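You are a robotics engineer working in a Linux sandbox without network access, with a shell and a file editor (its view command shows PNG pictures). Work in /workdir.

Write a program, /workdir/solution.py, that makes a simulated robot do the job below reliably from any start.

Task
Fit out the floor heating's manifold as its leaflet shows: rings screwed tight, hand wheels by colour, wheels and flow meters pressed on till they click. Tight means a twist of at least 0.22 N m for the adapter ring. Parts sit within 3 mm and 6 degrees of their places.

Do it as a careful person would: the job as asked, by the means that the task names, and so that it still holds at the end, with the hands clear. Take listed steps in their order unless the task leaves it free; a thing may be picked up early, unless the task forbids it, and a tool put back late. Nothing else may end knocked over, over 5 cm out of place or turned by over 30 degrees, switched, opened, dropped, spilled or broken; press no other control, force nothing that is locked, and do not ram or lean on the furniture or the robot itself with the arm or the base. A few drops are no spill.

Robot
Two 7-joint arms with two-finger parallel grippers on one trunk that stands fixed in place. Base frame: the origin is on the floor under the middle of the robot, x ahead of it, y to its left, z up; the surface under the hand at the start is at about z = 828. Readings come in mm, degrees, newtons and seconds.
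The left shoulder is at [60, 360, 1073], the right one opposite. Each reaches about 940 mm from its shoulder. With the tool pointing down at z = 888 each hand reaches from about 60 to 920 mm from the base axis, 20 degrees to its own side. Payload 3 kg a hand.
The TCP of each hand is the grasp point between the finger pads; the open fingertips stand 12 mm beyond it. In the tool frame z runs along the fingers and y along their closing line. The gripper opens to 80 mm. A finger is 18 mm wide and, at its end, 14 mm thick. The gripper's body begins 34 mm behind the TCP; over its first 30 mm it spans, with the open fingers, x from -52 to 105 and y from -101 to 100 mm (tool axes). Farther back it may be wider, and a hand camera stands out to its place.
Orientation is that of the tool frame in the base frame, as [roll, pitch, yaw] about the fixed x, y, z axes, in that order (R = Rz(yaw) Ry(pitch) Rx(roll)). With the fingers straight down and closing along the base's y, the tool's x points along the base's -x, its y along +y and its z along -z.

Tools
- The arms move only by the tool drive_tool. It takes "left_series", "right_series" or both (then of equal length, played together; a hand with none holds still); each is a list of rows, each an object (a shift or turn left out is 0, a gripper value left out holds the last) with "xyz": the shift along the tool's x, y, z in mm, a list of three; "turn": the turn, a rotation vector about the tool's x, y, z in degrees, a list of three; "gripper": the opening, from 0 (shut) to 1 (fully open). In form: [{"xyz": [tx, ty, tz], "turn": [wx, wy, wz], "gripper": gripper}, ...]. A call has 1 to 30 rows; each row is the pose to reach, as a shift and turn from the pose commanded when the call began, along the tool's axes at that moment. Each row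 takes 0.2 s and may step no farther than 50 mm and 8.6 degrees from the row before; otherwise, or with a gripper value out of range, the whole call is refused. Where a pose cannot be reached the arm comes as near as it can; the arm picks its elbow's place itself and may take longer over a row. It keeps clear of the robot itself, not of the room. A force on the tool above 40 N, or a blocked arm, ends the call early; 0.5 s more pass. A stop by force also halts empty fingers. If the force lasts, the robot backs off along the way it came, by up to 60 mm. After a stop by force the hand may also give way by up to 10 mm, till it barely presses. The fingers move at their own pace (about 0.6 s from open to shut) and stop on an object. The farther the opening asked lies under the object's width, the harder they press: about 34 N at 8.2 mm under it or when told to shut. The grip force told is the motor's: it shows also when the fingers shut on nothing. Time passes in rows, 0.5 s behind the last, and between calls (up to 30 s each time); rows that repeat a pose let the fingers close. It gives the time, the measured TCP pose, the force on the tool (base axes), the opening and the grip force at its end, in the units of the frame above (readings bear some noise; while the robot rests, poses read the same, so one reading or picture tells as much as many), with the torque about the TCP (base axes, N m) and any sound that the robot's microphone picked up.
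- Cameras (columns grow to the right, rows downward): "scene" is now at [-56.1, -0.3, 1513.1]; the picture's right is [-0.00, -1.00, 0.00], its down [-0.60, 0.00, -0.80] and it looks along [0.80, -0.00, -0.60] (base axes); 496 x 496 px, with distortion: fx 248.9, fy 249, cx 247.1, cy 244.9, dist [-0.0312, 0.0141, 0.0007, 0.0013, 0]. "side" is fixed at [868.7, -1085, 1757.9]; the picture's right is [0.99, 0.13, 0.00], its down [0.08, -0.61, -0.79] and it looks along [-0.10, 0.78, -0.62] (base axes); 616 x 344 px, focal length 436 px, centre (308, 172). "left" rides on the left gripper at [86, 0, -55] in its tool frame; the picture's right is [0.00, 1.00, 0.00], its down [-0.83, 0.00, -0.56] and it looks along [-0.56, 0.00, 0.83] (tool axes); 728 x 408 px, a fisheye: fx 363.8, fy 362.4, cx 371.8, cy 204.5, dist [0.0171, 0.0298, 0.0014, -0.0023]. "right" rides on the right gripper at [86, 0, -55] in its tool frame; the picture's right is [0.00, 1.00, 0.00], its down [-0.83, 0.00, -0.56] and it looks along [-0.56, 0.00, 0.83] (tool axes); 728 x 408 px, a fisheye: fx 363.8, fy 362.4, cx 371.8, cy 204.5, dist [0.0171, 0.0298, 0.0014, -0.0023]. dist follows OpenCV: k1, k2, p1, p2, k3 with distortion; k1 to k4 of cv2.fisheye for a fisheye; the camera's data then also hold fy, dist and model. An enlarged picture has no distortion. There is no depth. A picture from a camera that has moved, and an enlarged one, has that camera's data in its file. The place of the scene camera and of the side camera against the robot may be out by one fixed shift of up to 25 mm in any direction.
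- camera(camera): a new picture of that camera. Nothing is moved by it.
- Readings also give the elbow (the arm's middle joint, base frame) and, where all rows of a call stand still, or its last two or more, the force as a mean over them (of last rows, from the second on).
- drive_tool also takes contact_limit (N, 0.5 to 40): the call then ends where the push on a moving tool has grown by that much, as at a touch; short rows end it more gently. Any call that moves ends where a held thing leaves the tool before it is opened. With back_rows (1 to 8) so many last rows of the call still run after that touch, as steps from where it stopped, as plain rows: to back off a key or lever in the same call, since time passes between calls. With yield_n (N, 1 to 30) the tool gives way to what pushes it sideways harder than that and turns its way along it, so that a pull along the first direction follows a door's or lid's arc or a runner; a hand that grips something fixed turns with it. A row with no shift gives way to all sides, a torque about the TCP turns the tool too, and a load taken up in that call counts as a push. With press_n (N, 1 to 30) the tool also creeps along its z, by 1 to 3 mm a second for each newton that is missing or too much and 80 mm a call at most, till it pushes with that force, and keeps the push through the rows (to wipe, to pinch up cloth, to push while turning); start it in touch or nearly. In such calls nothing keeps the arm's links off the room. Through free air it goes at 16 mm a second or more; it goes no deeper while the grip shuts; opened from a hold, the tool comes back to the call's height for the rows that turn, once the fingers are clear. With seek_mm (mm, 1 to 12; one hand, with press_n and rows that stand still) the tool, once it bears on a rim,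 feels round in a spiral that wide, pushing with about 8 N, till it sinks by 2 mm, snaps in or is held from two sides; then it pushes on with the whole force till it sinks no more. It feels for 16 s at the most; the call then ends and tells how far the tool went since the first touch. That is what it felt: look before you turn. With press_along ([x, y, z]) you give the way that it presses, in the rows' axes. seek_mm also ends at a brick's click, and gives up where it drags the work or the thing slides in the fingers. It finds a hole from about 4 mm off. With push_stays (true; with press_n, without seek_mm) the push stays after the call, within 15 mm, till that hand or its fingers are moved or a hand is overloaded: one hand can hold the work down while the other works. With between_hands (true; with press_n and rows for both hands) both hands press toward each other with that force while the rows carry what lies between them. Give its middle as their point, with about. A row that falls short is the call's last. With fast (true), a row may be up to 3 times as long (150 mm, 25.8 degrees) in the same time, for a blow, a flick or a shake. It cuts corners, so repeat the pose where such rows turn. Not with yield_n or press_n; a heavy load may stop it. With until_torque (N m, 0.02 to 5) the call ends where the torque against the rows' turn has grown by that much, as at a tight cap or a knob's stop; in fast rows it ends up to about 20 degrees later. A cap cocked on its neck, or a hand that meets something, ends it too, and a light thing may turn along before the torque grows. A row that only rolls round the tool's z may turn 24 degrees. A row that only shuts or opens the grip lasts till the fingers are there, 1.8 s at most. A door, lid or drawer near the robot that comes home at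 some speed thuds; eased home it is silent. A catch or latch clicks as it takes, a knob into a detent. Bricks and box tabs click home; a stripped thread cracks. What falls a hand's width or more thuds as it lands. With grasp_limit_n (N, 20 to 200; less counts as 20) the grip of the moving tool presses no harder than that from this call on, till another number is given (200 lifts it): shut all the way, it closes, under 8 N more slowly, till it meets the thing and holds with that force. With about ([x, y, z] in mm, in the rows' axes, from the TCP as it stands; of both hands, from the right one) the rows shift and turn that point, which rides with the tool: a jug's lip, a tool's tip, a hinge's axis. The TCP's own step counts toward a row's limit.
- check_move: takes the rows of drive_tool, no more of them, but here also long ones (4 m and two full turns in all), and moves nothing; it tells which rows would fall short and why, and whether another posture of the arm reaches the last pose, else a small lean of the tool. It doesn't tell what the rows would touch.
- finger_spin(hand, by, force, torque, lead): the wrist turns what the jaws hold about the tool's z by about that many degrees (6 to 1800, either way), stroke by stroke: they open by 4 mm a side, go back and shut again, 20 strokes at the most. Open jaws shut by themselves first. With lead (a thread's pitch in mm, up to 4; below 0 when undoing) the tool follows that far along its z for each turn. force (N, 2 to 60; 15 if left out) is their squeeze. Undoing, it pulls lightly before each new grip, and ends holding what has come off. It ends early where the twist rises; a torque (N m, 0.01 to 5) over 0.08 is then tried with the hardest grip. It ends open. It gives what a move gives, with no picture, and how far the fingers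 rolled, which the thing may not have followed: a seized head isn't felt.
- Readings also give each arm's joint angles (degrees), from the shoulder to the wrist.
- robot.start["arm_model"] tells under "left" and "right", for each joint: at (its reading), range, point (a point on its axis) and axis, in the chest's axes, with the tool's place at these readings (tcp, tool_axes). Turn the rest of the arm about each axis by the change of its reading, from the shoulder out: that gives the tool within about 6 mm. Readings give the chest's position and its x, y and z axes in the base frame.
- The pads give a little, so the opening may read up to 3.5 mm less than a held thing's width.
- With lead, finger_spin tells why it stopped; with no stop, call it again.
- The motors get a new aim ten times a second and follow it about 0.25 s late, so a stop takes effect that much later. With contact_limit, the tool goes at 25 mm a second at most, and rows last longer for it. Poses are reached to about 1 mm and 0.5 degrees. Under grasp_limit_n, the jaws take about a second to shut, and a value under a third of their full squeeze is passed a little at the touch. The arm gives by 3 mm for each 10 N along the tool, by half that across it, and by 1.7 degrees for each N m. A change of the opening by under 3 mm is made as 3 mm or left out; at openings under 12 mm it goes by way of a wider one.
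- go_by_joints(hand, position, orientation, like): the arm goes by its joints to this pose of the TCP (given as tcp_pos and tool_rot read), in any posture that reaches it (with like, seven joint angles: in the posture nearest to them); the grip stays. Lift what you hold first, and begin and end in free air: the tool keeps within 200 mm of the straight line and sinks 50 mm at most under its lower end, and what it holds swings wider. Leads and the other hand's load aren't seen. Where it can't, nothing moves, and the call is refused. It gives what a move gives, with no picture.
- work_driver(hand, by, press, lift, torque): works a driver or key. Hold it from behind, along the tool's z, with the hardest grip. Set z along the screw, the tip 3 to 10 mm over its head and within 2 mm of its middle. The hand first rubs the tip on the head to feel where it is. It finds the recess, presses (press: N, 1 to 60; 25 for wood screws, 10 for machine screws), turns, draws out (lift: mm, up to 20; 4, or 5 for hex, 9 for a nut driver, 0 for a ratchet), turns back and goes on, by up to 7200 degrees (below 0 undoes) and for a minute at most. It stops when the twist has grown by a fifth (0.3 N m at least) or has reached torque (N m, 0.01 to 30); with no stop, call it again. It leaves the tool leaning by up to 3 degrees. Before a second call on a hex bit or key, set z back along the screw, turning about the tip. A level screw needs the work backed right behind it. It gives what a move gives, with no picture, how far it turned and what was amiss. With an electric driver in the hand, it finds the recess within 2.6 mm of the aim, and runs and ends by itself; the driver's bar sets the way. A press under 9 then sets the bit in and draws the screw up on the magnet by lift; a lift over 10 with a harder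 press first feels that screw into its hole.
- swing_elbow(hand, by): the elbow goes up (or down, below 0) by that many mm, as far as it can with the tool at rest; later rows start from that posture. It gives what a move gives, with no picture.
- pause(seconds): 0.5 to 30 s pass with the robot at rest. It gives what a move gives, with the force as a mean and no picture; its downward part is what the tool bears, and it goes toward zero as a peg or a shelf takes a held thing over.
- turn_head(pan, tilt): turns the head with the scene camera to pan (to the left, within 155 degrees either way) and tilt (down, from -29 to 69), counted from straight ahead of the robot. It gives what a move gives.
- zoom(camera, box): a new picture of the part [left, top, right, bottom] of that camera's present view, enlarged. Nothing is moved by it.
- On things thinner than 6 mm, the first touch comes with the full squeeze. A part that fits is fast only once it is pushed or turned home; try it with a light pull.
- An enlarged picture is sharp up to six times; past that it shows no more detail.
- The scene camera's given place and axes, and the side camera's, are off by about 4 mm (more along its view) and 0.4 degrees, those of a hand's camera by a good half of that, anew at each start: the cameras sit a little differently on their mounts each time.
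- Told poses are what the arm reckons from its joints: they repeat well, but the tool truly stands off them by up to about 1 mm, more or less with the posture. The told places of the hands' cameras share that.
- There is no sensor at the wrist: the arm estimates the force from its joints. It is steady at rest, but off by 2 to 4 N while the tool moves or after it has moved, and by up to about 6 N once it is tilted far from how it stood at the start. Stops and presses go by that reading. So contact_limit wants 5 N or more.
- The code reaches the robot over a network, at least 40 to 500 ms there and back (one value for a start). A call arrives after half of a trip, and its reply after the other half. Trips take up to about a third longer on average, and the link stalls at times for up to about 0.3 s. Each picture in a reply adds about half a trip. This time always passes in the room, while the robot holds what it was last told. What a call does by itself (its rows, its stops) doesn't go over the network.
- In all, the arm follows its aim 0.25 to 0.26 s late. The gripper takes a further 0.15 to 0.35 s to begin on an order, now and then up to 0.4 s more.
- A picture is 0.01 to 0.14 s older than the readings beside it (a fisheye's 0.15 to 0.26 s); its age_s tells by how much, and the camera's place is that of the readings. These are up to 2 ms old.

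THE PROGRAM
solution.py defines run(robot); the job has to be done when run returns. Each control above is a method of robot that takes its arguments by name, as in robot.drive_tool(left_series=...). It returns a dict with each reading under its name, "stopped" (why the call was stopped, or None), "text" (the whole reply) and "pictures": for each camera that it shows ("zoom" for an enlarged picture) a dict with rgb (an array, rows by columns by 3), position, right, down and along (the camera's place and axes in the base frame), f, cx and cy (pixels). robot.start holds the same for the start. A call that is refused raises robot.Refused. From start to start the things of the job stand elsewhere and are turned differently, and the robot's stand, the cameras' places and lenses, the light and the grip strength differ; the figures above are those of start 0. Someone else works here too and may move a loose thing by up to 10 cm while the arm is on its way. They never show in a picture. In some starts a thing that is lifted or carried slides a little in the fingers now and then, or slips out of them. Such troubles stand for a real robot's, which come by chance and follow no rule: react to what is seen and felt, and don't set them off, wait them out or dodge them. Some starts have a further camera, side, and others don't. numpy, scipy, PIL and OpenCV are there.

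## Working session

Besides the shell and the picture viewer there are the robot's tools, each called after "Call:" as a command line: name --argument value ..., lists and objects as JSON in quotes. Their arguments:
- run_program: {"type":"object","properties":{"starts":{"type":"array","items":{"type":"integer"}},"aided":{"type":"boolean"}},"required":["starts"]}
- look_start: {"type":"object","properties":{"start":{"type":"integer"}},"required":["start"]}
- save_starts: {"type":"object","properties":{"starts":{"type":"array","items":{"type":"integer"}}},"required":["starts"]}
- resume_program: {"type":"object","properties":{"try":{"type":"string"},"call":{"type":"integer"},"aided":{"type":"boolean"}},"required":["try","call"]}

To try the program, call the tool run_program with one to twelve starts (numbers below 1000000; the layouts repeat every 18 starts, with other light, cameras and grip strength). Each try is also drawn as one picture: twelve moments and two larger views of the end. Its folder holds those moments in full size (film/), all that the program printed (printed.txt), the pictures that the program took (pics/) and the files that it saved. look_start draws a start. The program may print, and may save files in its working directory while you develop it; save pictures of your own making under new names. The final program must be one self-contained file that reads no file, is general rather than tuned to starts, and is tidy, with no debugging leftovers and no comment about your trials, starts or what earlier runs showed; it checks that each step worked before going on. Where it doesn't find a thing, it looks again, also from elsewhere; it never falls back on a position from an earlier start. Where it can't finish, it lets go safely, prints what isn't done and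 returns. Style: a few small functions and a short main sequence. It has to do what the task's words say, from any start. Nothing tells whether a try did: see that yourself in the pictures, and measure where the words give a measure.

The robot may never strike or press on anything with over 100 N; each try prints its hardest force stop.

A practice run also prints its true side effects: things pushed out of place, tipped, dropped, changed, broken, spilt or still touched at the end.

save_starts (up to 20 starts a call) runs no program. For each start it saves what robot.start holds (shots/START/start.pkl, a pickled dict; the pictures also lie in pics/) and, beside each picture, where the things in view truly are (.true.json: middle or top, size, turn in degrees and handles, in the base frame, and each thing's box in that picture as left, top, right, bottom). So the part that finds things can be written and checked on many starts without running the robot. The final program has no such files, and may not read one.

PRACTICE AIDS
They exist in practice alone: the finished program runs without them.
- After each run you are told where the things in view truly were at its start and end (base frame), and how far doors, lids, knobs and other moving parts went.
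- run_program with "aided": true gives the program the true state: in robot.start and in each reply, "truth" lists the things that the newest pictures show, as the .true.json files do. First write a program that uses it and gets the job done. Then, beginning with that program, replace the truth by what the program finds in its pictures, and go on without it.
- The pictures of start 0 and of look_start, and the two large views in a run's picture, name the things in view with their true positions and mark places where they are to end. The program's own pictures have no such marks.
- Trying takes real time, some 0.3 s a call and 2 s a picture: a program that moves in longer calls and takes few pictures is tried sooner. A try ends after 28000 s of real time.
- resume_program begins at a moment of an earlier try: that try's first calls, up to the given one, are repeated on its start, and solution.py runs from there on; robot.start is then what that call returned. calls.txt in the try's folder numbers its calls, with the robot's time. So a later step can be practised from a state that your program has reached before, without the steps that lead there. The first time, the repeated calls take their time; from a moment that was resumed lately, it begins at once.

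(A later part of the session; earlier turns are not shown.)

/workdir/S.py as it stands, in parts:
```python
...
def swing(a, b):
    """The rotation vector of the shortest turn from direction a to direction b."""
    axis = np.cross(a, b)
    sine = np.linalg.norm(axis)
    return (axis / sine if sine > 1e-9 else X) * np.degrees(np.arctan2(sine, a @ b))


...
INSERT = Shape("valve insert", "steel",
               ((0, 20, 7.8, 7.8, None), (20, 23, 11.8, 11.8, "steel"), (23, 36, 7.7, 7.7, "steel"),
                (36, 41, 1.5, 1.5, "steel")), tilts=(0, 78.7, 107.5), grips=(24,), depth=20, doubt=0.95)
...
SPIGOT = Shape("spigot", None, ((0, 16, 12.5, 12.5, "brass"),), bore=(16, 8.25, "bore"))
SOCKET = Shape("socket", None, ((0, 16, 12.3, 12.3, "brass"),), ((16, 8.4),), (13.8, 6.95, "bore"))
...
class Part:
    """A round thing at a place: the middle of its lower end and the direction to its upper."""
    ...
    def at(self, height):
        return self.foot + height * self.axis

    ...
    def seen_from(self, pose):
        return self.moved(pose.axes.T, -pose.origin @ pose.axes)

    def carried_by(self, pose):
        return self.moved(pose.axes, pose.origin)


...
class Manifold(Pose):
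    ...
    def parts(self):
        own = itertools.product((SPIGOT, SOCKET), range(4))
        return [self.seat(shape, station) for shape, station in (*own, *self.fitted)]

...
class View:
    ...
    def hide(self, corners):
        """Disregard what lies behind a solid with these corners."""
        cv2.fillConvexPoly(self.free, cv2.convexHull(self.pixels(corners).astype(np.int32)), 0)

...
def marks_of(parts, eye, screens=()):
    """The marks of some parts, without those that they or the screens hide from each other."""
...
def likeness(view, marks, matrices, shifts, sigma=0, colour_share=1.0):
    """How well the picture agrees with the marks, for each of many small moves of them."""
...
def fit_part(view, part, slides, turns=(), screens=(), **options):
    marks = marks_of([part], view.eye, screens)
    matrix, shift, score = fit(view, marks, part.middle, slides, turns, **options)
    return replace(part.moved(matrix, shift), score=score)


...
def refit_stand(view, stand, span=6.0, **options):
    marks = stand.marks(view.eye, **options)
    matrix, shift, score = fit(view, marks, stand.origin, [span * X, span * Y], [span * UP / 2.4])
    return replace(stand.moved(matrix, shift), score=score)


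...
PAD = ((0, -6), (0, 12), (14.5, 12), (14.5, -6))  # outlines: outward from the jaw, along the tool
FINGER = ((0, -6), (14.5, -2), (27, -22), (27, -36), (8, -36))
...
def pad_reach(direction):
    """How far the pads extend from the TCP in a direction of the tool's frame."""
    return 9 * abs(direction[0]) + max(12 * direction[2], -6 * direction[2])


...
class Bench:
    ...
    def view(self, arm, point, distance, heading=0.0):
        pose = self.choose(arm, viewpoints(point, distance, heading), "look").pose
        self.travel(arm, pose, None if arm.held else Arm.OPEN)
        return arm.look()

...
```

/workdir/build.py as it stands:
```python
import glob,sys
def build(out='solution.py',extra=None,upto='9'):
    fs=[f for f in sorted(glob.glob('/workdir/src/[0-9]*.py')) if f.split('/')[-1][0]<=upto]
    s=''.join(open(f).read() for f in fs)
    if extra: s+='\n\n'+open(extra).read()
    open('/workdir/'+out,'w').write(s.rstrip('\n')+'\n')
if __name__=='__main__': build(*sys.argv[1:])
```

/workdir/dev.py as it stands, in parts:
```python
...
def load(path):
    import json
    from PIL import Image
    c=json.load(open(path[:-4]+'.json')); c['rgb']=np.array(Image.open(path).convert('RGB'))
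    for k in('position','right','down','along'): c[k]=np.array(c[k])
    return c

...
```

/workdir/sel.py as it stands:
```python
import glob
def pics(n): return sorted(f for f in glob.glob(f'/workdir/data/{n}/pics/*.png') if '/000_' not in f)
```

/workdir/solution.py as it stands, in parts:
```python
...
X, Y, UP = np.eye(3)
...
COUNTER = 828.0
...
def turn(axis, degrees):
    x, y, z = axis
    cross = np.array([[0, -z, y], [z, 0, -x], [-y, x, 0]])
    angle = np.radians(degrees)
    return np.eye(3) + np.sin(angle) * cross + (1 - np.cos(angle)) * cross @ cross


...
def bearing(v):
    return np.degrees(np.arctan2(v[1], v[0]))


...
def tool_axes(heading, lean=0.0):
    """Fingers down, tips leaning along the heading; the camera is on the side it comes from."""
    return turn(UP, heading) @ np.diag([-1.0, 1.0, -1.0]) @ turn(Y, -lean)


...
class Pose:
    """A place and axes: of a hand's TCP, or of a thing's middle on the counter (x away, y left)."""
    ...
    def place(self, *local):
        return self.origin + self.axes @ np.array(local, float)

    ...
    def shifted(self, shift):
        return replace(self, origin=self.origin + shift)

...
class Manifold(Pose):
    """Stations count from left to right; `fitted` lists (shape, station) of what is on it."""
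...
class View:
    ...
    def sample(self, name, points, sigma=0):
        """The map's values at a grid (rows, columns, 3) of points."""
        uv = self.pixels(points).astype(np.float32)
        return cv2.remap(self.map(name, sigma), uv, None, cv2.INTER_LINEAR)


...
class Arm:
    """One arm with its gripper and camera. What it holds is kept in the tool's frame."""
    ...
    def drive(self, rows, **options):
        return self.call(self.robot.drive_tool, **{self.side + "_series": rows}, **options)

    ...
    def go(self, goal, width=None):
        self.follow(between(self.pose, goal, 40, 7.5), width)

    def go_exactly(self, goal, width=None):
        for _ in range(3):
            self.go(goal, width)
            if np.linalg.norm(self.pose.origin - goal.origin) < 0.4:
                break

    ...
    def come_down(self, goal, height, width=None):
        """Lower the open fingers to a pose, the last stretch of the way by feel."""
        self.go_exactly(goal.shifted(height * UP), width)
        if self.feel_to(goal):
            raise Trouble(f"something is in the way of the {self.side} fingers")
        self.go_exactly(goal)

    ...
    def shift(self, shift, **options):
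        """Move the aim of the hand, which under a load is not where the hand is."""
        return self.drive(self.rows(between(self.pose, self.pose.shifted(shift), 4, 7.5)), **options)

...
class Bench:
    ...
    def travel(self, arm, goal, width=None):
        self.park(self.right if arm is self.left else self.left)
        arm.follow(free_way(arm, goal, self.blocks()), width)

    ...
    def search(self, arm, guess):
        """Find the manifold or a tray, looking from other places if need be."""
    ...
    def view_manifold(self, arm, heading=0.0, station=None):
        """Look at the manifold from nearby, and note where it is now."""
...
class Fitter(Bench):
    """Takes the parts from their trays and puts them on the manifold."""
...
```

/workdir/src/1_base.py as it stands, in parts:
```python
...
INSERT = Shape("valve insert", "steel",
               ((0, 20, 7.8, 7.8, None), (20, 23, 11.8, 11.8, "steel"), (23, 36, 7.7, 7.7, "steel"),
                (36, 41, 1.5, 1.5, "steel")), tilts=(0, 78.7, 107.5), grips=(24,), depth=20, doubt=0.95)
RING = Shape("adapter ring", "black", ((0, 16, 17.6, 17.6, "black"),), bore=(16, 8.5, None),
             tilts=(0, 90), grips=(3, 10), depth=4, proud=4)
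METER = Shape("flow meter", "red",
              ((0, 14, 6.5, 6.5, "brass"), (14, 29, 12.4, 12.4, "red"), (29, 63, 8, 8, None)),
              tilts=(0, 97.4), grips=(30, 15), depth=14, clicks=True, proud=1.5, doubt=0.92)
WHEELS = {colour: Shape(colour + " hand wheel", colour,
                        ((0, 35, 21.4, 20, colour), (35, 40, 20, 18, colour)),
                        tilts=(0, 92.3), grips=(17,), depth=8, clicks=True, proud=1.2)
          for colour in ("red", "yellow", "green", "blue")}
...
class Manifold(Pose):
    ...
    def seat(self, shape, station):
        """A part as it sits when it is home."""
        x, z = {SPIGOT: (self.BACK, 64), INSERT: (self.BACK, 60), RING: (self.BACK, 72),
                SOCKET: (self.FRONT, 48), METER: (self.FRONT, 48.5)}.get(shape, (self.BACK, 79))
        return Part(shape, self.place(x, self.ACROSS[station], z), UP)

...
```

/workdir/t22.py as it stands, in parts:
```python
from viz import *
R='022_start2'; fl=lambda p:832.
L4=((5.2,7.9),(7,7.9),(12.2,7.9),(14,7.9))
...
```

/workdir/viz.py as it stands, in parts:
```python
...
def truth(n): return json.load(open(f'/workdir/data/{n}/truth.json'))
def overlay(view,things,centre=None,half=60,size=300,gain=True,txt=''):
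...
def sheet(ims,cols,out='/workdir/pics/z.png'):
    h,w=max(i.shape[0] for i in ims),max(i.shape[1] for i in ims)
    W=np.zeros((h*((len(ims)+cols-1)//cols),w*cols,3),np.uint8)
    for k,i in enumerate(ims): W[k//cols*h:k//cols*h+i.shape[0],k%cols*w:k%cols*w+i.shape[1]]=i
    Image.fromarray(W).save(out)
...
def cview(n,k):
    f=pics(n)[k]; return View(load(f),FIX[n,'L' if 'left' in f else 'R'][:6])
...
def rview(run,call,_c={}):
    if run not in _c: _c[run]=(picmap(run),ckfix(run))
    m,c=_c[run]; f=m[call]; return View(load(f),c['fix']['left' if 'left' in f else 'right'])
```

View /workdir/pics/z.png

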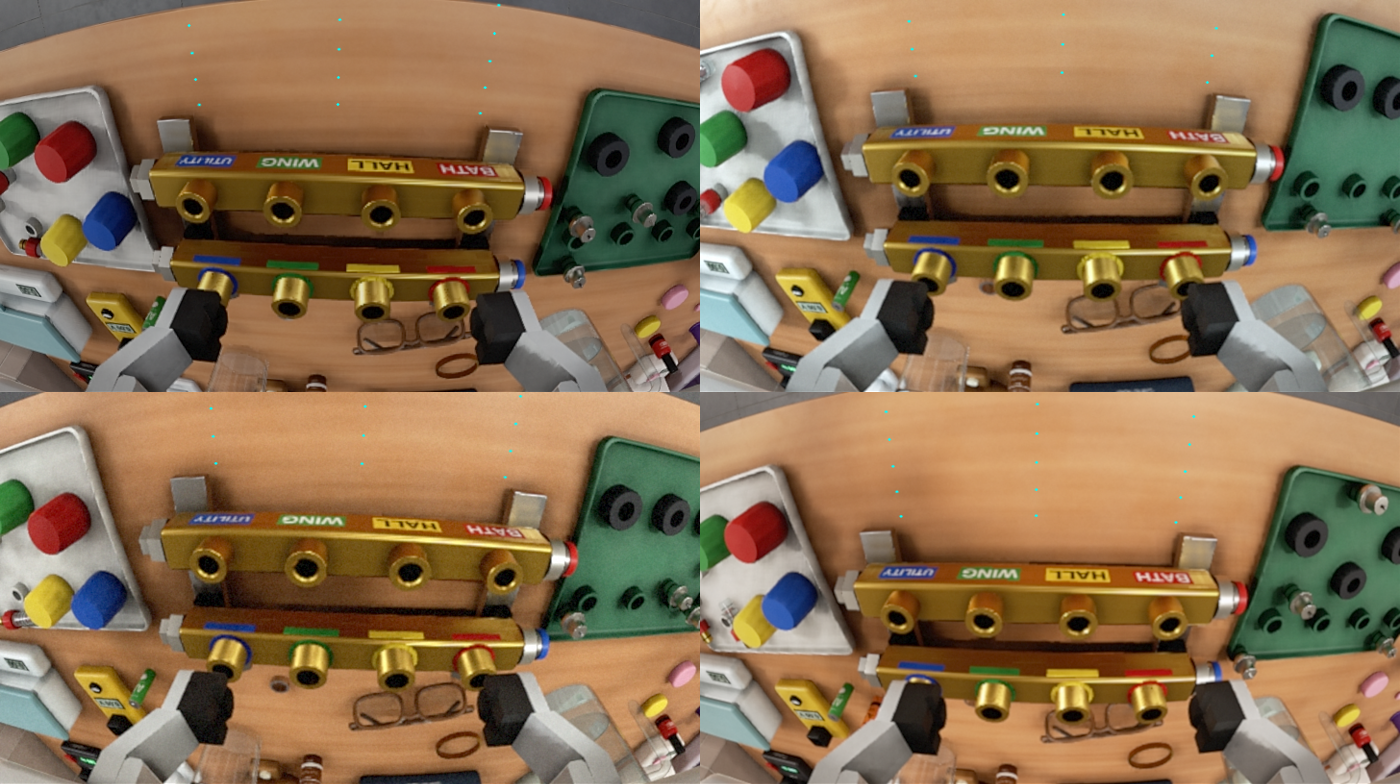

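```bash
cd /workdir && cat > t24.py <<'EOF'
from viz import *
def counter_edge(views, manifold):
    xs=np.arange(-90,-260,-1.)
    pts=np.array([[manifold.place(x,y,0) for x in xs] for y in (-90,-45,0,45,90)])
    grey=sum((v.sample("steel",pts)+v.sample("black",pts)-v.sample("wood",pts)).sum(0) for v in views)
    return xs[np.cumsum(grey-0.01).argmin()]
for n in range(18):
    t=truth(n)[0]; M=Manifold(np.array([*t['centre'][:2],828.]),turn(UP,t['yaw']+90))
    vs=[cview(n,k) for k in range(4,10)]
    print(n,t['centre'][0],counter_edge(vs[:3],M),counter_edge(vs[3:],M),counter_edge(vs,M))
EOF
python3 t24.py
cat > exp.py <<'EOF'
def run(robot):
    np.set_printoptions(precision=1, suppress=True, linewidth=200)
    job=Fitter(robot)
    for arm in job.arms: arm.go(arm.park)
    job.manifold = job.search(job.left, Manifold(np.array([720, 0, COUNTER]), np.eye(3)))
    arm=job.right if job.manifold.origin[1]<0 else job.left
    job.view_manifold(arm)
    for way,z,dist in ((-1,40,80),(1,40,80)):
        m=job.manifold
        pose=Pose(m.place(Manifold.FRONT-way*38,0,z),tool_axes(bearing(m.axes[:,0])))
        job.travel(arm,pose.shifted(65*UP),80); arm.come_down(pose,65)
        for k in range(12):
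            r=arm.shift(way*8*m.axes[:,0])
            print(way,k,arm.pose.origin-pose.origin,arm.force,r[arm.side+'_moment'],(r['stopped'] or '')[-100:-40])
            if r['stopped']: break
        arm.shift(-way*14*m.axes[:,0]); arm.go(arm.pose.shifted(65*UP))
        job.manifold=m.shifted(way*dist*m.axes[:,0]); job.view_manifold(arm); print(job.manifold.origin,bearing(job.manifold.axes[:,0]))
EOF
python3 build.py solution.py exp.py
```

```text
0 711.0 -188.0 -189.0 -189.0
1 701.0 -130.0 -130.0 -130.0
2 782.0 -161.0 -159.0 -160.0
3 710.0 -189.0 -187.0 -188.0
4 698.0 -175.0 -177.0 -176.0
5 689.0 -166.0 -166.0 -166.0
6 700.0 -130.0 -131.0 -130.0
7 616.0 -140.0 -152.0 -147.0
8 805.0 -182.0 -181.0 -182.0
9 732.0 -159.0 -160.0 -159.0
10 716.0 -145.0 -143.0 -144.0
11 664.0 -143.0 -142.0 -142.0
12 789.0 -168.0 -167.0 -167.0
13 651.0 -130.0 -130.0 -130.0
14 808.0 -187.0 -186.0 -186.0
15 694.0 -123.0 -124.0 -124.0
16 790.0 -168.0 -164.0 -165.0
17 695.0 -169.0 -177.0 -176.0
```

Call:
run_program --starts '[2,8]'

```text
start 2: the program ran to its end; ended at 73 s after 49 calls; force stops 1, the hardest at 40 N; side effects: none; picture: runs/023_start2/film.png
truly, at the start (base frame, mm): heating manifold middle [782.0, -80.0, 868.0], turned -92.0 degrees; valve insert middle [781.0, 328.0, 852.0], turned 116.0 degrees; valve insert middle [853.0, 158.0, 852.0], turned 46.0 degrees; valve insert middle [775.0, 208.0, 852.0], turned 152.0 degrees; valve insert middle [789.0, 138.0, 852.0], turned -88.0 degrees; adapter ring middle [694.0, 346.0, 840.0], turned -152.0 degrees; red hand wheel middle [716.0, -312.0, 852.0], turned 104.0 degrees; flow meter middle [844.0, -440.0, 844.0], turned 127.0 degrees; adapter ring middle [769.0, 278.0, 840.0], turned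 77.0 degrees; yellow hand wheel middle [819.0, -375.0, 852.0], turned -91.0 degrees; flow meter middle [784.0, -492.0, 863.0], turned -91.0 degrees; adapter ring middle [702.0, 227.0, 840.0], turned 61.0 degrees; green hand wheel middle [700.0, -382.0, 852.0], turned 4.0 degrees; flow meter middle [744.0, -439.0, 863.0], turned -91.0 degrees; adapter ring middle [724.0, 150.0, 840.0], turned -89.0 degrees; blue hand wheel middle [790.0, -293.0, 852.0], turned -39.0 degrees
truly, at the end (base frame, mm): heating manifold middle [717.0, -78.0, 868.0], turned -93.0 degrees; valve insert middle [781.0, 328.0, 852.0], turned 116.0 degrees; valve insert middle [853.0, 158.0, 852.0], turned 46.0 degrees; valve insert middle [775.0, 208.0, 852.0], turned 152.0 degrees; valve insert middle [789.0, 138.0, 852.0], turned -88.0 degrees; adapter ring middle [694.0, 346.0, 840.0], turned -152.0 degrees; red hand wheel middle [716.0, -312.0, 852.0], turned 104.0 degrees; flow meter middle [844.0, -440.0, 844.0], turned 127.0 degrees; adapter ring middle [769.0, 278.0, 840.0], turned 77.0 degrees; yellow hand wheel middle [819.0, -375.0, 852.0], turned -91.0 degrees; flow meter middle [784.0, -492.0, 863.0], turned -91.0 degrees; adapter ring middle [702.0, 227.0, 840.0], turned 61.0 degrees; green hand wheel middle [700.0, -382.0, 852.0], turned 4.0 degrees; flow meter middle [744.0, -439.0, 863.0], turned -91.0 degrees; adapter ring middle [724.0, 150.0, 840.0], turned -89.0 degrees; blue hand wheel middle [790.0, -293.0, 852.0], turned -39.0 degrees
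-1 0 [-7.5  1.   1. ] [-0.1  1.4 -0.5] [-0.07, -0.05, 0.1] 
-1 1 [-13.9   0.8   0.1] [ 8.5  2.4 -2.7] [0.0, 0.12, 0.18] 
-1 2 [-19.2  -0.5   2. ] [13.   0.6 -0.7] [-0.03, -0.08, 0.21] 
-1 3 [-27.2  -0.9   3.3] [14.8 -1.2  0.9] [0.25, 0.25, 0.12] 
-1 4 [-34.8  -1.2   3.7] [14.4  1.1  2.7] [-0.08, 0.06, 0.04] 
-1 5 [-42.5  -0.4   4.1] [15.1 -0.4  3.7] [-0.01, 0.12, 0.09] 
-1 6 [-49.9   0.    4.2] [15.1  0.5  3.1] [-0.05, 0.13, 0.1] 
-1 7 [-58.    0.1   4. ] [14.6 -1.5  2.6] [0.11, 0.06, 0.19] 
-1 8 [-65.6   0.6   4.6] [15.6 -1.8  2.5] [0.19, 0.2, 0.18] 
-1 9 [-73.9   0.6   3.9] [17.5 -0.2  0.1] [-0.13, 0.33, 0.02] 
-1 10 [-81.5   0.8   4.7] [15.  -0.4  1.8] [0.02, 0.17, 0.12] 
-1 11 [-89.2   0.9   4.8] [16.5 -1.1  3.6] [0.08, 0.3, 0.01] 
[709.3 -79.9 828. ] -2.746444444444445
1 0 [ 7.9 -0.4  0.2] [-1.7  0.4  0.2] [-0.11, -0.08, 0.26] 
1 1 [10.6  0.2  0.2] [-17.3  -3.4   4.6] [0.2, -0.22, 0.2] 
1 2 [18.2  1.1  1.1] [-17.    0.3   3.2] [0.06, 0.01, 0.03] 
1 3 [20.   0.9  1.1] [-0.4 -0.3 -1.3] [-0.01, 0.03, 0.04] its limit at 40 N (the readings are from after the stop); th
[719.1 -80.3 828. ] -2.4806666666666675

start 8: the program ran to its end; ended at 82 s after 54 calls; force stops 1, the hardest at 40 N; side effects: none; picture: runs/023_start8/film.png
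truly, at the start (base frame, mm): heating manifold middle [805.0, 80.0, 868.0], turned -91.0 degrees; valve insert middle [844.0, 519.0, 852.0], turned -68.0 degrees; valve insert middle [841.0, 457.0, 852.0], turned -146.0 degrees; valve insert middle [758.0, 494.0, 852.0], turned 166.0 degrees; valve insert middle [834.0, 320.0, 852.0], turned 155.0 degrees; adapter ring middle [711.0, 497.0, 840.0], turned -90.0 degrees; red hand wheel middle [699.0, -154.0, 852.0], turned -5.0 degrees; flow meter middle [813.0, -294.0, 863.0], turned -92.0 degrees; adapter ring middle [710.0, 433.0, 840.0], turned -90.0 degrees; yellow hand wheel middle [819.0, -229.0, 852.0], turned -92.0 degrees; flow meter middle [830.0, -350.0, 844.0], turned -161.0 degrees; adapter ring middle [710.0, 369.0, 840.0], turned -90.0 degrees; green hand wheel middle [745.0, -231.0, 852.0], turned -44.0 degrees; flow meter middle [685.0, -251.0, 844.0], turned 44.0 degrees; adapter ring middle [709.0, 305.0, 840.0], turned -90.0 degrees; blue hand wheel middle [782.0, -146.0, 852.0], turned -74.0 degrees
truly, at the end (base frame, mm): heating manifold middle [770.0, 81.0, 868.0], turned -90.0 degrees; valve insert middle [844.0, 519.0, 852.0], turned -68.0 degrees; valve insert middle [841.0, 457.0, 852.0], turned -146.0 degrees; valve insert middle [758.0, 494.0, 852.0], turned 166.0 degrees; valve insert middle [834.0, 320.0, 852.0], turned 155.0 degrees; adapter ring middle [711.0, 497.0, 840.0], turned -90.0 degrees; red hand wheel middle [699.0, -154.0, 852.0], turned -5.0 degrees; flow meter middle [813.0, -294.0, 863.0], turned -92.0 degrees; adapter ring middle [710.0, 433.0, 840.0], turned -90.0 degrees; yellow hand wheel middle [819.0, -229.0, 852.0], turned -92.0 degrees; flow meter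 middle [830.0, -350.0, 844.0], turned -161.0 degrees; adapter ring middle [710.0, 369.0, 840.0], turned -90.0 degrees; green hand wheel middle [745.0, -231.0, 852.0], turned -44.0 degrees; flow meter middle [685.0, -251.0, 844.0], turned 44.0 degrees; adapter ring middle [709.0, 305.0, 840.0], turned -90.0 degrees; blue hand wheel middle [782.0, -146.0, 852.0], turned -74.0 degrees
-1 0 [-7.6 -0.2  0.3] [ 0.4 -2.2 -0.4] [0.37, -0.05, 0.07] 
-1 1 [-12.3   0.7   1.1] [14.2 -2.7 -2.2] [0.27, 0.08, -0.05] 
-1 2 [-19.2   1.6   3.1] [14.  -2.8 -1.2] [0.43, -0.1, -0.08] 
-1 3 [-26.6   2.2   3.8] [17.4 -1.1  2.3] [0.34, 0.21, -0.06] 
-1 4 [-34.8   2.2   4.6] [18.9 -1.3  4.1] [0.29, 0.29, 0.0] 
-1 5 [-42.6   2.5   4.8] [17.1 -1.4  3. ] [0.27, 0.1, 0.04] 
-1 6 [-50.2   2.8   5.3] [14.6 -0.9  4.7] [0.27, -0.03, 0.01] 
-1 7 [-57.9   3.    5.2] [16.6 -0.7  2.7] [0.26, 0.13, 0.09] 
-1 8 [-65.8   3.1   5.3] [15.  -1.2  2.9] [0.25, 0.0, 0.09] 
-1 9 [-73.8   3.5   5.2] [14.2 -0.6  1.7] [0.22, -0.07, 0.07] 
-1 10 [-81.5   3.4   5.3] [17.7 -2.8  2.7] [0.45, 0.17, 0.1] 
-1 11 [-89.4   3.4   5.5] [17.6 -0.2  4.5] [0.13, 0.07, 0.13] 
[722.5  82.3 828. ] -0.18000000000000047
1 0 [ 8.3 -0.4 -0.8] [ 0.  -0.2  0.3] [0.08, 0.01, 0.04] 
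1 1 [14.8 -0.3 -0.5] [-2.3 -2.7  0. ] [0.35, 0.11, -0.01] 
1 2 [19.6 -1.5  0.6] [-14.4  -3.8   4.2] [0.41, 0.11, 0.07] 
1 3 [26.3 -2.2  0.9] [-17.9  -2.3   4.5] [0.31, 0.03, 0.09] 
1 4 [35.  -2.2  0.7] [-16.3  -0.7   6.3] [0.23, -0.02, 0.17] 
1 5 [43.5 -2.5  0.7] [-15.2  -2.8   4.8] [0.4, 0.01, 0.07] 
1 6 [51.7 -2.   0.9] [-13.9  -2.5   5.2] [0.27, 0.05, 0.02] 
1 7 [59.2 -2.5  1. ] [-16.8  -1.9   6.2] [0.33, -0.03, 0.06] 
1 8 [60.1 -2.3  0.7] [-1.8 -2.1  1.6] [0.3, 0.05, 0.02] its limit at 40 N (the readings are from after the stop); th
[768.   81.5 828. ] -0.34800000000000053
```

```bash
cd /workdir
cat > exp.py <<'EOF'
import pickle
np.set_printoptions(precision=2, suppress=True, linewidth=200)
def run(robot):
    m=pickle.load(open('/workdir/shots/0/start.pkl','rb')); robot.start={**m,**robot.start}
    A=Arm(robot,'left'); p=A.pose.origin.copy(); print(p,A.joints)
    pose=Pose(p,tool_axes(0,12)); A.go_exactly(pose,46); axis=-pose.axes[2]
    def show(t,r):
        tr=[(t['yaw'],t['centre'][2]) for t in robot.camera(camera='left')['truth'] if 'ring' in t['name'] and t['centre'][1]>60]
        print(t,r['clock'],A.pose.origin,round(A.pose.heading),round(A.pose.lean,1),'F',A.force,'M',r['left_moment'][2],A.width,(r['stopped'] or '')[-90:-50],'crack' in r['text'],tr)
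    def roll(a,step,adv=0):
        sh=np.linspace(0,1,int(abs(a)/step)+2)[1:]
        return [{'turn':(axis*a*t).tolist(),'xyz':(axis*adv*t).tolist()} for t in (*sh,1)]
    for k in range(17):
        rows=roll(A.pose.heading-45,23)
        r=A.drive([{'gripper':46/80}]+rows+[{**rows[-1],'gripper':0}],grasp_limit_n=30,fast=True)
        if k in (0,1,2,4,6,7,8,10,15): r=A.drive(roll(90,23,.37*(k<11)),fast=True); show(f'fast{k}',r)
        else: r=A.drive(roll(90,6,.37*(k<11)),until_torque=.3); show(f'slow{k}',r)
    r=A.drive([{'gripper':46/80}]); show('open',r)
EOF
python3 build.py solution.py exp.py
```

```text
(no output)
```

Call:
resume_program --try "runs/019_start0" --call 234 --aided true

```text
start 0: the program ran to its end; ended at 451 s after 55 calls; force stops 0; side effects: none; picture: runs/024_start0/film.png
truly, at the start (base frame, mm): heating manifold middle [711.0, -13.0, 868.0], turned -91.0 degrees; valve insert middle [662.0, 281.0, 852.0], turned 93.0 degrees; valve insert middle [724.0, 333.0, 852.0], turned -8.0 degrees; valve insert middle [746.0, 276.0, 852.0], turned 138.0 degrees; valve insert middle [656.0, 356.0, 852.0], turned 167.0 degrees; adapter ring middle [606.0, 396.0, 840.0], turned -87.0 degrees; red hand wheel middle [626.0, -242.0, 852.0], turned 3.0 degrees; flow meter middle [707.0, -403.0, 863.0], turned -98.0 degrees; adapter ring middle [610.0, 332.0, 840.0], turned -87.0 degrees; yellow hand wheel middle [720.0, -340.0, 852.0], turned -98.0 degrees; flow meter middle [727.0, -457.0, 844.0], turned -114.0 degrees; adapter ring middle [613.0, 268.0, 840.0], turned -87.0 degrees; green hand wheel middle [604.0, -333.0, 852.0], turned -81.0 degrees; flow meter middle [659.0, -389.0, 844.0], turned 113.0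 degrees; adapter ring middle [641.0, 211.0, 840.0], turned -2.0 degrees; blue hand wheel middle [731.0, -267.0, 852.0], turned -98.0 degrees
truly, at the end (base frame, mm): heating manifold middle [710.0, -14.0, 868.0], turned -91.0 degrees; valve insert middle [753.0, 17.0, 908.0], turned 73.0 degrees; valve insert middle [752.0, -45.0, 908.0], turned 117.0 degrees; valve insert middle [754.0, 78.0, 908.0], turned 121.0 degrees; adapter ring middle [755.0, 78.0, 908.0], turned -180.0 degrees; red hand wheel middle [626.0, -242.0, 852.0], turned 3.0 degrees; flow meter middle [707.0, -403.0, 863.0], turned -98.0 degrees; adapter ring middle [750.0, -108.0, 912.0], turned -108.0 degrees; yellow hand wheel middle [720.0, -340.0, 852.0], turned -98.0 degrees; flow meter middle [727.0, -457.0, 844.0], turned -114.0 degrees; adapter ring middle [752.0, -46.0, 912.0], turned -103.0 degrees; green hand wheel middle [604.0, -333.0, 852.0], turned -81.0 degrees; flow meter middle [659.0, -389.0, 844.0], turned 113.0 degrees; adapter ring middle [753.0, 16.0, 912.0], turned 29.0 degrees; blue hand wheel middle [731.0, -267.0, 852.0], turned -98.0 degrees; flow meter middle [575.0, -399.0, 844.0], turned 76.0 degrees
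[755.   78.  918.4] [21.9 46.2  0.3 71.7 -0.2 62.4 22.1]
fast0 356.2 [754.6  77.9 917.9] -45 12.2 F [-0.7 -2.5  1.6] M -0.14 34.8  False [(108.0, 912.0)]
fast1 361.3 [754.5  78.  917.9] -45 12.2 F [ 0.4 -3.7 -2.7] M 0.09 34.4  False [(17.0, 912.0)]
fast2 366.1 [754.9  77.5 917.2] -45 12.1 F [ 3.7 -2.3 -1.8] M -0.11 34.4  False [(-74.0, 911.0)]
slow3 373.5 [754.5  78.  917. ] -26 12.0 F [ 2.   1.  -0.7] M 0.0 34.4 eft hand): the torque grew by the amount False [(-145.0, 911.0)]
fast4 378.6 [754.5  78.  916.8] -45 12.2 F [ 2.9  0.3 -0.3] M -0.17 35.2  False [(126.0, 911.0)]
slow5 386.1 [754.1  78.4 916.4] -45 12.0 F [-0.5  4.5  1.1] M -0.08 35.2  False [(37.0, 910.0)]
fast6 391.0 [754.1  78.3 915.8] -45 11.8 F [-3.3  3.4  0. ] M -0.1 35.2  False [(-53.0, 910.0)]
fast7 396.0 [754.1  78.5 915.2] -45 11.9 F [-3.5  2.7 -0.4] M -0.18 35.2  False [(-143.0, 910.0)]
fast8 401.4 [754.5  77.9 915.6] -45 12.1 F [-0.6  4.7 -0.2] M -0.07 35.2  False [(127.0, 909.0)]
slow9 409.7 [754.2  78.4 914.9] -45 11.9 F [ 0.9  4.8 -0.4] M 0.04 35.2  False [(38.0, 909.0)]
fast10 414.3 [754.3  78.4 914.9] -45 11.9 F [3.1 2.6 0.5] M -0.23 35.2  False [(-52.0, 908.0)]
slow11 424.9 [754.3  78.3 914.1] -45 12.2 F [0.1 2.7 0. ] M -0.25 35.2  False [(-142.0, 908.0)]
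slow12 429.9 [754.5  77.8 914.4] 27 12.1 F [ 2.  -0.6  1.9] M -0.04 35.0 eft hand): the torque grew by the amount False [(-160.0, 908.0)]
slow13 434.2 [754.1  77.8 914.2] 29 12.2 F [0.3 0.5 0.5] M -0.01 34.8 eft hand): the torque grew by the amount False [(-176.0, 908.0)]
slow14 438.0 [754.3  78.  913.7] 43 12.1 F [1.3 0.9 0.3] M -0.26 34.8 eft hand): the torque grew by the amount False [(-170.0, 908.0)]
fast15 443.4 [754.4  78.  913.2] -44 12.0 F [ 1.5  1.3 -0.1] M -0.28 35.4  False [(-180.0, 908.0)]
slow16 448.4 [753.6  78.  914.4] 30 12.3 F [2.7 1.8 1. ] M -0.23 34.4 eft hand): the torque grew by the amount False [(-180.0, 908.0)]
open 451.1 [753.6  77.9 913.2] 31 12.3 F [ 3.   1.7 -0.1] M -0.12 45.6  False [(-180.0, 908.0)]
```

```bash
cd /workdir && cat >> viz.py <<'EOF'
def hand_of(view):
    p=view.picture; cam=np.array([p['right'],p['down'],p['along']],float).T
    mount=np.array([[0,1,0],[-0.829,0,-0.559],[-0.559,0,0.829]]).T
    ax=Rotation.from_matrix(cam@mount.T).as_matrix(); return Pose(np.array(p['position'])-ax@[86,0,-55],ax)
def hview(run,call,width):
    v=rview(run,call); h=hand_of(v)
    for sign,o in itertools.product((-1,1),(PAD,FINGER)):
        v.hide(np.array([h.place(x,sign*(width/2+y),z) for x in (-9.5,9.5) for y,z in o]))
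    return v,h
EOF
cat > t25.py <<'EOF'
from viz import *
import re
L4=((5.2,7.9),(7,7.9),(12.2,7.9),(14,7.9))
new=replace(INSERT,bands=((0,1.6,6.6,7.8,None),(1.6,20,7.8,7.8,None),*INSERT.bands[1:]),lines=L4)
ims=[]
for R,cases in (('022_start2',((117,36),(122,36),(151,24),(156,24),(178,12),(182,12),(185,12),(190,12))),):
  for k,lean in cases:
    v,h=hview(R,k,14)
    ax=tool_axes(0,lean); out=''
    for sh in (INSERT,new):
        part=Part(sh,np.zeros(3),UP); pose=Pose(part.at(24+pad_reach(-UP@ax)),ax)
        b=part.seen_from(pose).carried_by(h); x,y,z=h.axes.T
        s=fit_part(v,b,[6*x,6*z],[12*y],stiffness=.3)
        e=likeness(v,marks_of([s],v.eye),np.eye(3)[None],np.zeros((1,3)),0,0)[0]
        out+=f'  foot {ax@(s.seen_from(h).foot-b.seen_from(h).foot)} turn {swing(b.axis,s.axis)@y:.1f} s{s.score:.2f} e{e:.2f}'
    print(k,out); ims.append(overlay(v,[s],s.middle,30,340,txt=str(k)))
sheet(ims,4)
EOF
python3 t25.py
```

```text
117   foot [ 2.28 -0.   -0.97] turn -2.5 s1.11 e0.54  foot [-0.93 -0.   -1.46] turn 1.7 s1.26 e0.67
122   foot [ 1.46 -0.   -0.95] turn -2.2 s0.79 e0.52  foot [-0.44 -0.   -1.56] turn 2.1 s1.05 e0.76
151   foot [ 1.09 -0.   -1.33] turn 0.5 s0.81 e0.36  foot [ 0.15  0.   -1.27] turn 1.2 s0.98 e0.55
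156   foot [ 0.52  0.   -1.41] turn 1.2 s0.43 e0.38  foot [ 0.39 -0.   -1.45] turn 1.1 s0.59 e0.52
178   foot [ 0.47  0.   -1.51] turn -0.3 s0.42 e0.32  foot [-0.74  0.   -1.61] turn 1.3 s0.57 e0.45
182   foot [ 1.52  0.   -1.72] turn -1.9 s0.59 e0.44  foot [-0.83  0.   -1.61] turn 1.5 s0.71 e0.56
185   foot [ 0.45  0.   -1.1 ] turn -1.3 s0.36 e0.31  foot [-1.01 -0.   -1.46] turn 1.4 s0.50 e0.46
190   foot [ 0.89 -0.   -1.44] turn -1.1 s0.60 e0.42  foot [-0.83  0.   -1.61] turn 1.5 s0.76 e0.57
```

View /workdir/pics/z.png

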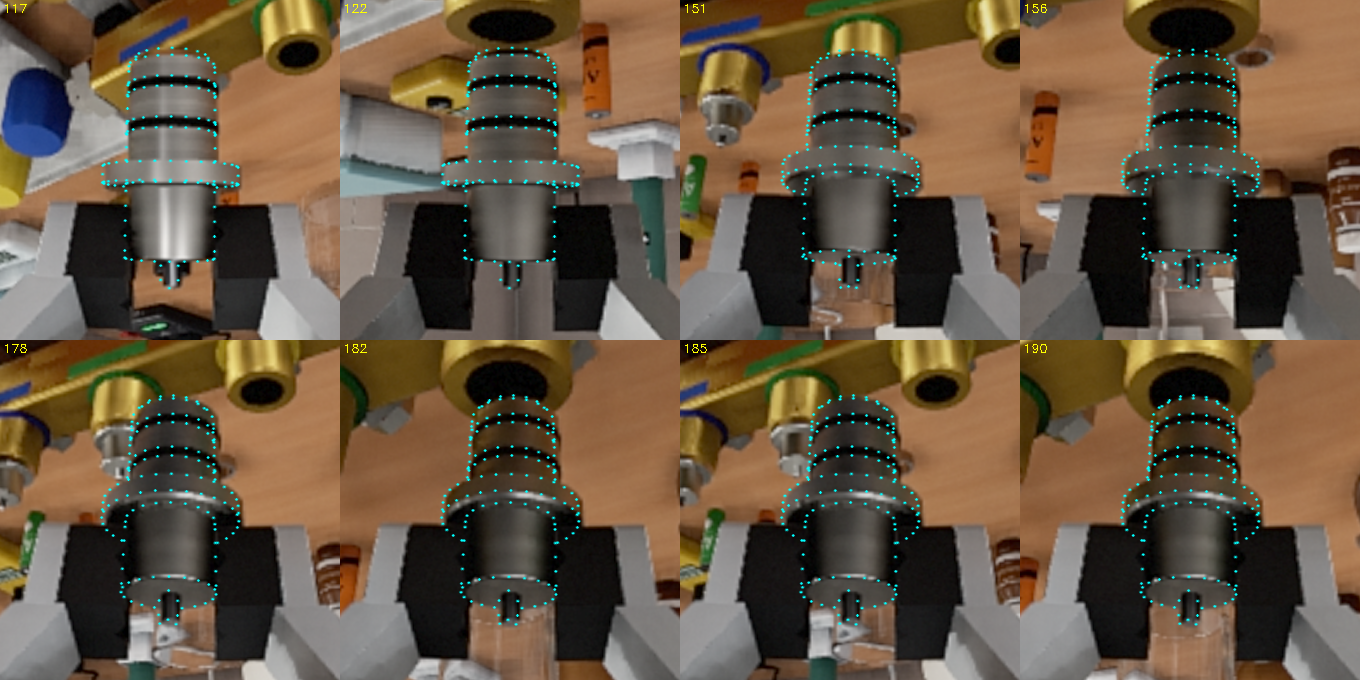

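```bash
cd /workdir && python3 - <<'EOF'
def sub(path, old, new):
    s=open(path).read(); assert s.count(old)==1, (path, old, s.count(old)); open(path,'w').write(s.replace(old,new))
sub('src/1_base.py','''               ((0, 20, 7.8, 7.8, None), (20, 23, 11.8, 11.8, "steel"), (23, 36, 7.7, 7.7, "steel"),
                (36, 41, 1.5, 1.5, "steel")), tilts=(0, 78.7, 107.5), grips=(24,), depth=20, doubt=0.95)
''','''               ((0, 1.6, 6.6, 7.8, None), (1.6, 20, 7.8, 7.8, None), (20, 23, 11.8, 11.8, "steel"),
                (23, 36, 7.7, 7.7, "steel"), (36, 41, 1.5, 1.5, "steel")),
               lines=((5.2, 7.9), (7, 7.9), (12.2, 7.9), (14, 7.9)),
               tilts=(0, 78.7, 107.5), grips=(24,), depth=20, doubt=0.8)
''')
EOF
cat > t26.py <<'EOF'
from viz import *
import re
SH={s.name:s for s in (INSERT,RING,METER,*WHEELS.values())}
for R in ('022_start2','022_start7'):
    L=open(f'runs/{R}/log.txt').read().split('\n'); cks=sorted(int(f.split('_')[-1][:-4]) for f in glob.glob(f'runs/{R}/ck_*'))
    for i,l in enumerate(L):
        if ' fit ' in l and 'choose' not in l: name,st=re.search(r'fit (.*) (\d)$',l).groups()
        if 'view_manifold' in l:
            a=re.search(r'<\[(.*)\] y(\S+)',l); o=np.array(a[1].split(),float); yaw=float(a[2])
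        if 'see/check_load' in l and 'feel_to True' in L[i+1]:
            k=int(l[1:5]); c=pickle.load(open(f'runs/{R}/ck_{max(x for x in cks if x<k)}.pkl','rb'))
            M=Manifold(o,turn(UP,yaw),fitted=tuple((SH[n],s) for n,s in c['fitted'])); sh=SH[name]
            v,h=hview(R,k,{INSERT:14,RING:35,METER:16}.get(sh,41))
            load_=M.seat(sh,int(st)); load_=replace(load_,foot=load_.at(sh.proud+sh.depth+7))
            s=refit_stand(v,M,3,screens=[load_]); seat=M.seat(sh,int(st)).foot
            bad=[refit_stand(v,M.shifted(d),3,screens=[load_]).score for d in (12*X,-25*X,15*Y,62*Y)]
            print(k,name[:9],st,f'lean{h.lean:.0f} h{h.heading:.0f} s{s.score:.2f}',(s.seat(sh,int(st)).foot-seat)[:2],np.round(bad,2),L[i+1].split('miss')[1][:18])
EOF
python3 t26.py
```

```text
122 valve ins 3 lean34 h-40 s0.55 [-1.19 -0.24] [0.28 0.2  0.24 0.24]  [-0.8 -0.7  9.5] 
156 valve ins 2 lean24 h-20 s0.94 [-0.71  0.1 ] [0.54 0.38 0.4  0.44]  [ 0.5 -0.8  5.9] 
190 valve ins 1 lean10 h-30 s1.43 [0.08 0.59] [0.66 0.28 0.54 0.85]  [-0.   0.3 24.8] 
257 valve ins 0 lean46 h-20 s0.54 [-1.86  2.3 ] [0.33 0.25 0.38 0.41]  [ 0.9 -0.4  6.2] 
296 adapter r 3 lean36 h-30 s0.38 [-0.81 -0.18] [0.22 0.16 0.11 0.21]  [-0.  -1.   7.5] 
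320 adapter r 2 lean25 h-30 s0.69 [0.07 0.2 ] [0.5  0.23 0.32 0.29]  [-0.2 -0.7  6.7] 
345 adapter r 1 lean13 h-10 s0.96 [-0.27  0.57] [0.68 0.29 0.39 0.71]  [-0.2 -0.9  6.5] 
376 adapter r 0 lean13 h-0 s0.64 [-0.55  0.07] [0.49 0.13 0.29 0.64]  [ 0.5 -1.  10.2] 
41 valve ins 3 lean14 h-20 s0.89 [1.8  0.04] [0.5  0.19 0.17 0.27]  [ 0.8 -0.2  6.6] 
68 valve ins 2 lean13 h-20 s1.30 [0.57 0.14] [0.63 0.39 0.47 0.4 ]  [ 0.4 -0.4  6.9] 
95 valve ins 1 lean12 h-20 s1.50 [ 0.13 -0.2 ] [0.69 0.35 0.53 0.47]  [ 0.2 -0.1 23.7] 
121 valve ins 0 lean10 h-20 s1.48 [ 0.17 -0.32] [0.75 0.28 0.67 0.66]  [ 0.9 -0.6  7.3] 
144 adapter r 3 lean3 h-20 s0.70 [ 0.77 -0.09] [0.41 0.18 0.21 0.2 ]  [-0.3  0.6  7.1] 
171 adapter r 2 lean3 h-20 s0.98 [0.13 0.11] [0.49 0.32 0.38 0.34]  [-0.5  0.1  7.5] 
198 adapter r 1 lean2 h-20 s1.19 [-0.11 -0.45] [0.54 0.31 0.53 0.35]  [ 0.2 -0.3  7.7] 
223 adapter r 0 lean3 h-20 s1.19 [0.27 0.14] [0.73 0.2  0.65 0.5 ]  [ 0.6  0.1 14.4] 
403 red hand  0 lean1 h20 s1.03 [0.45 0.57] [0.5  0.11 0.36 0.51]  [ 0.3  0.5 12.4] 
442 yellow ha 1 lean10 h-20 s1.27 [ 0.38 -0.29] [0.61 0.24 0.47 0.3 ]  [-0.2  0.5  6.6] 
475 green han 2 lean13 h50 s1.26 [-0.26  1.02] [0.51 0.28 0.42 0.46]  [-0.   0.2  6.7] 
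508 blue hand 3 lean13 h50 s1.30 [0.08 0.99] [0.48 0.22 0.6  0.48]  [0.  0.4 6.4] F[1
541 flow mete 0 lean1 h30 s1.09 [0.75 0.39] [0.69 0.49 0.53 0.47]  [0.6 0.4 8.6] F[-
573 flow mete 1 lean1 h20 s1.27 [0.03 0.01] [0.69 0.51 0.52 0.29]  [0.7 0.7 8.6] F[0
679 flow mete 3 lean45 h40 s1.07 [-0.09  1.06] [0.68 0.5  0.84 0.36]  [ 1.  -0.5 21.7] 
```

```bash
cd /workdir && python3 - <<'EOF'
s=open('t26.py').read()
i=s.index("            s=refit_stand")
s=s[:i]+'''            if sh not in (INSERT,METER,RING): continue
            t=M.seat(SOCKET if sh is METER else SPIGOT,int(st))
            sc=[load_]+[p for p in M.parts()[8:]]
            f=lambda d: fit_part(v,replace(t,foot=t.foot+d),[2*X,2*Y],screens=sc)
            s=f(0*X)
            print(k,name[:9],st,f'lean{h.lean:.0f} s{s.score:.2f}',(s.foot-t.foot)[:2],np.round([f(d).score for d in (12*X,-12*X,-25*X,15*Y,30*Y)],2))
'''
open('t27.py','w').write(s)
EOF
python3 t27.py
```

```text
122 valve ins 3 lean34 s1.78 [-1.71  0.77] [0.53 0.72 0.6  0.5  0.59]
156 valve ins 2 lean24 s1.77 [-0.83  0.67] [0.57 0.68 0.48 0.42 0.66]
190 valve ins 1 lean10 s1.64 [-0.4   0.67] [0.65 0.8  0.63 0.55 0.63]
257 valve ins 0 lean46 s1.48 [-3.01  1.31] [0.64 0.67 0.64 0.53 0.64]
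296 adapter r 3 lean36 s1.28 [-2.43  1.09] [0.8  0.78 0.66 0.42 0.52]
320 adapter r 2 lean25 s1.47 [-1.87  1.04] [0.65 0.85 0.5  0.51 0.55]
345 adapter r 1 lean13 s1.26 [-1.07  0.67] [0.89 0.91 0.69 0.64 0.67]
376 adapter r 0 lean13 s1.36 [-1.49  0.27] [0.51 0.83 0.61 0.66 0.54]
41 valve ins 3 lean14 s1.86 [1.6 0. ] [0.71 0.59 0.54 0.43 0.59]
68 valve ins 2 lean13 s1.74 [0.51 0.16] [0.74 0.68 0.46 0.48 0.56]
95 valve ins 1 lean12 s1.69 [ 0.11 -0.27] [0.77 0.84 0.69 0.44 0.58]
121 valve ins 0 lean10 s1.69 [ 0.   -0.27] [0.65 0.73 0.46 0.42 0.6 ]
144 adapter r 3 lean3 s1.44 [0.77 0.67] [0.   0.7  0.55 0.45 0.54]
171 adapter r 2 lean3 s1.53 [-0.16  0.51] [0.   0.72 0.45 0.42 0.57]
198 adapter r 1 lean2 s1.32 [-0.51 -1.09] [0.   0.86 0.68 0.53 0.6 ]
223 adapter r 0 lean3 s1.52 [-0.67  0.27] [0.   0.82 0.45 0.41 0.63]
541 flow mete 0 lean1 s1.68 [0.93 0.93] [0.56 0.72 0.28 0.43 0.43]
573 flow mete 1 lean1 s1.59 [1.17 0.77] [0.77 0.72 0.55 0.41 0.62]
679 flow mete 3 lean45 s1.37 [2.64 2.64] [0.65 0.74 0.59 0.67 0.44]
```

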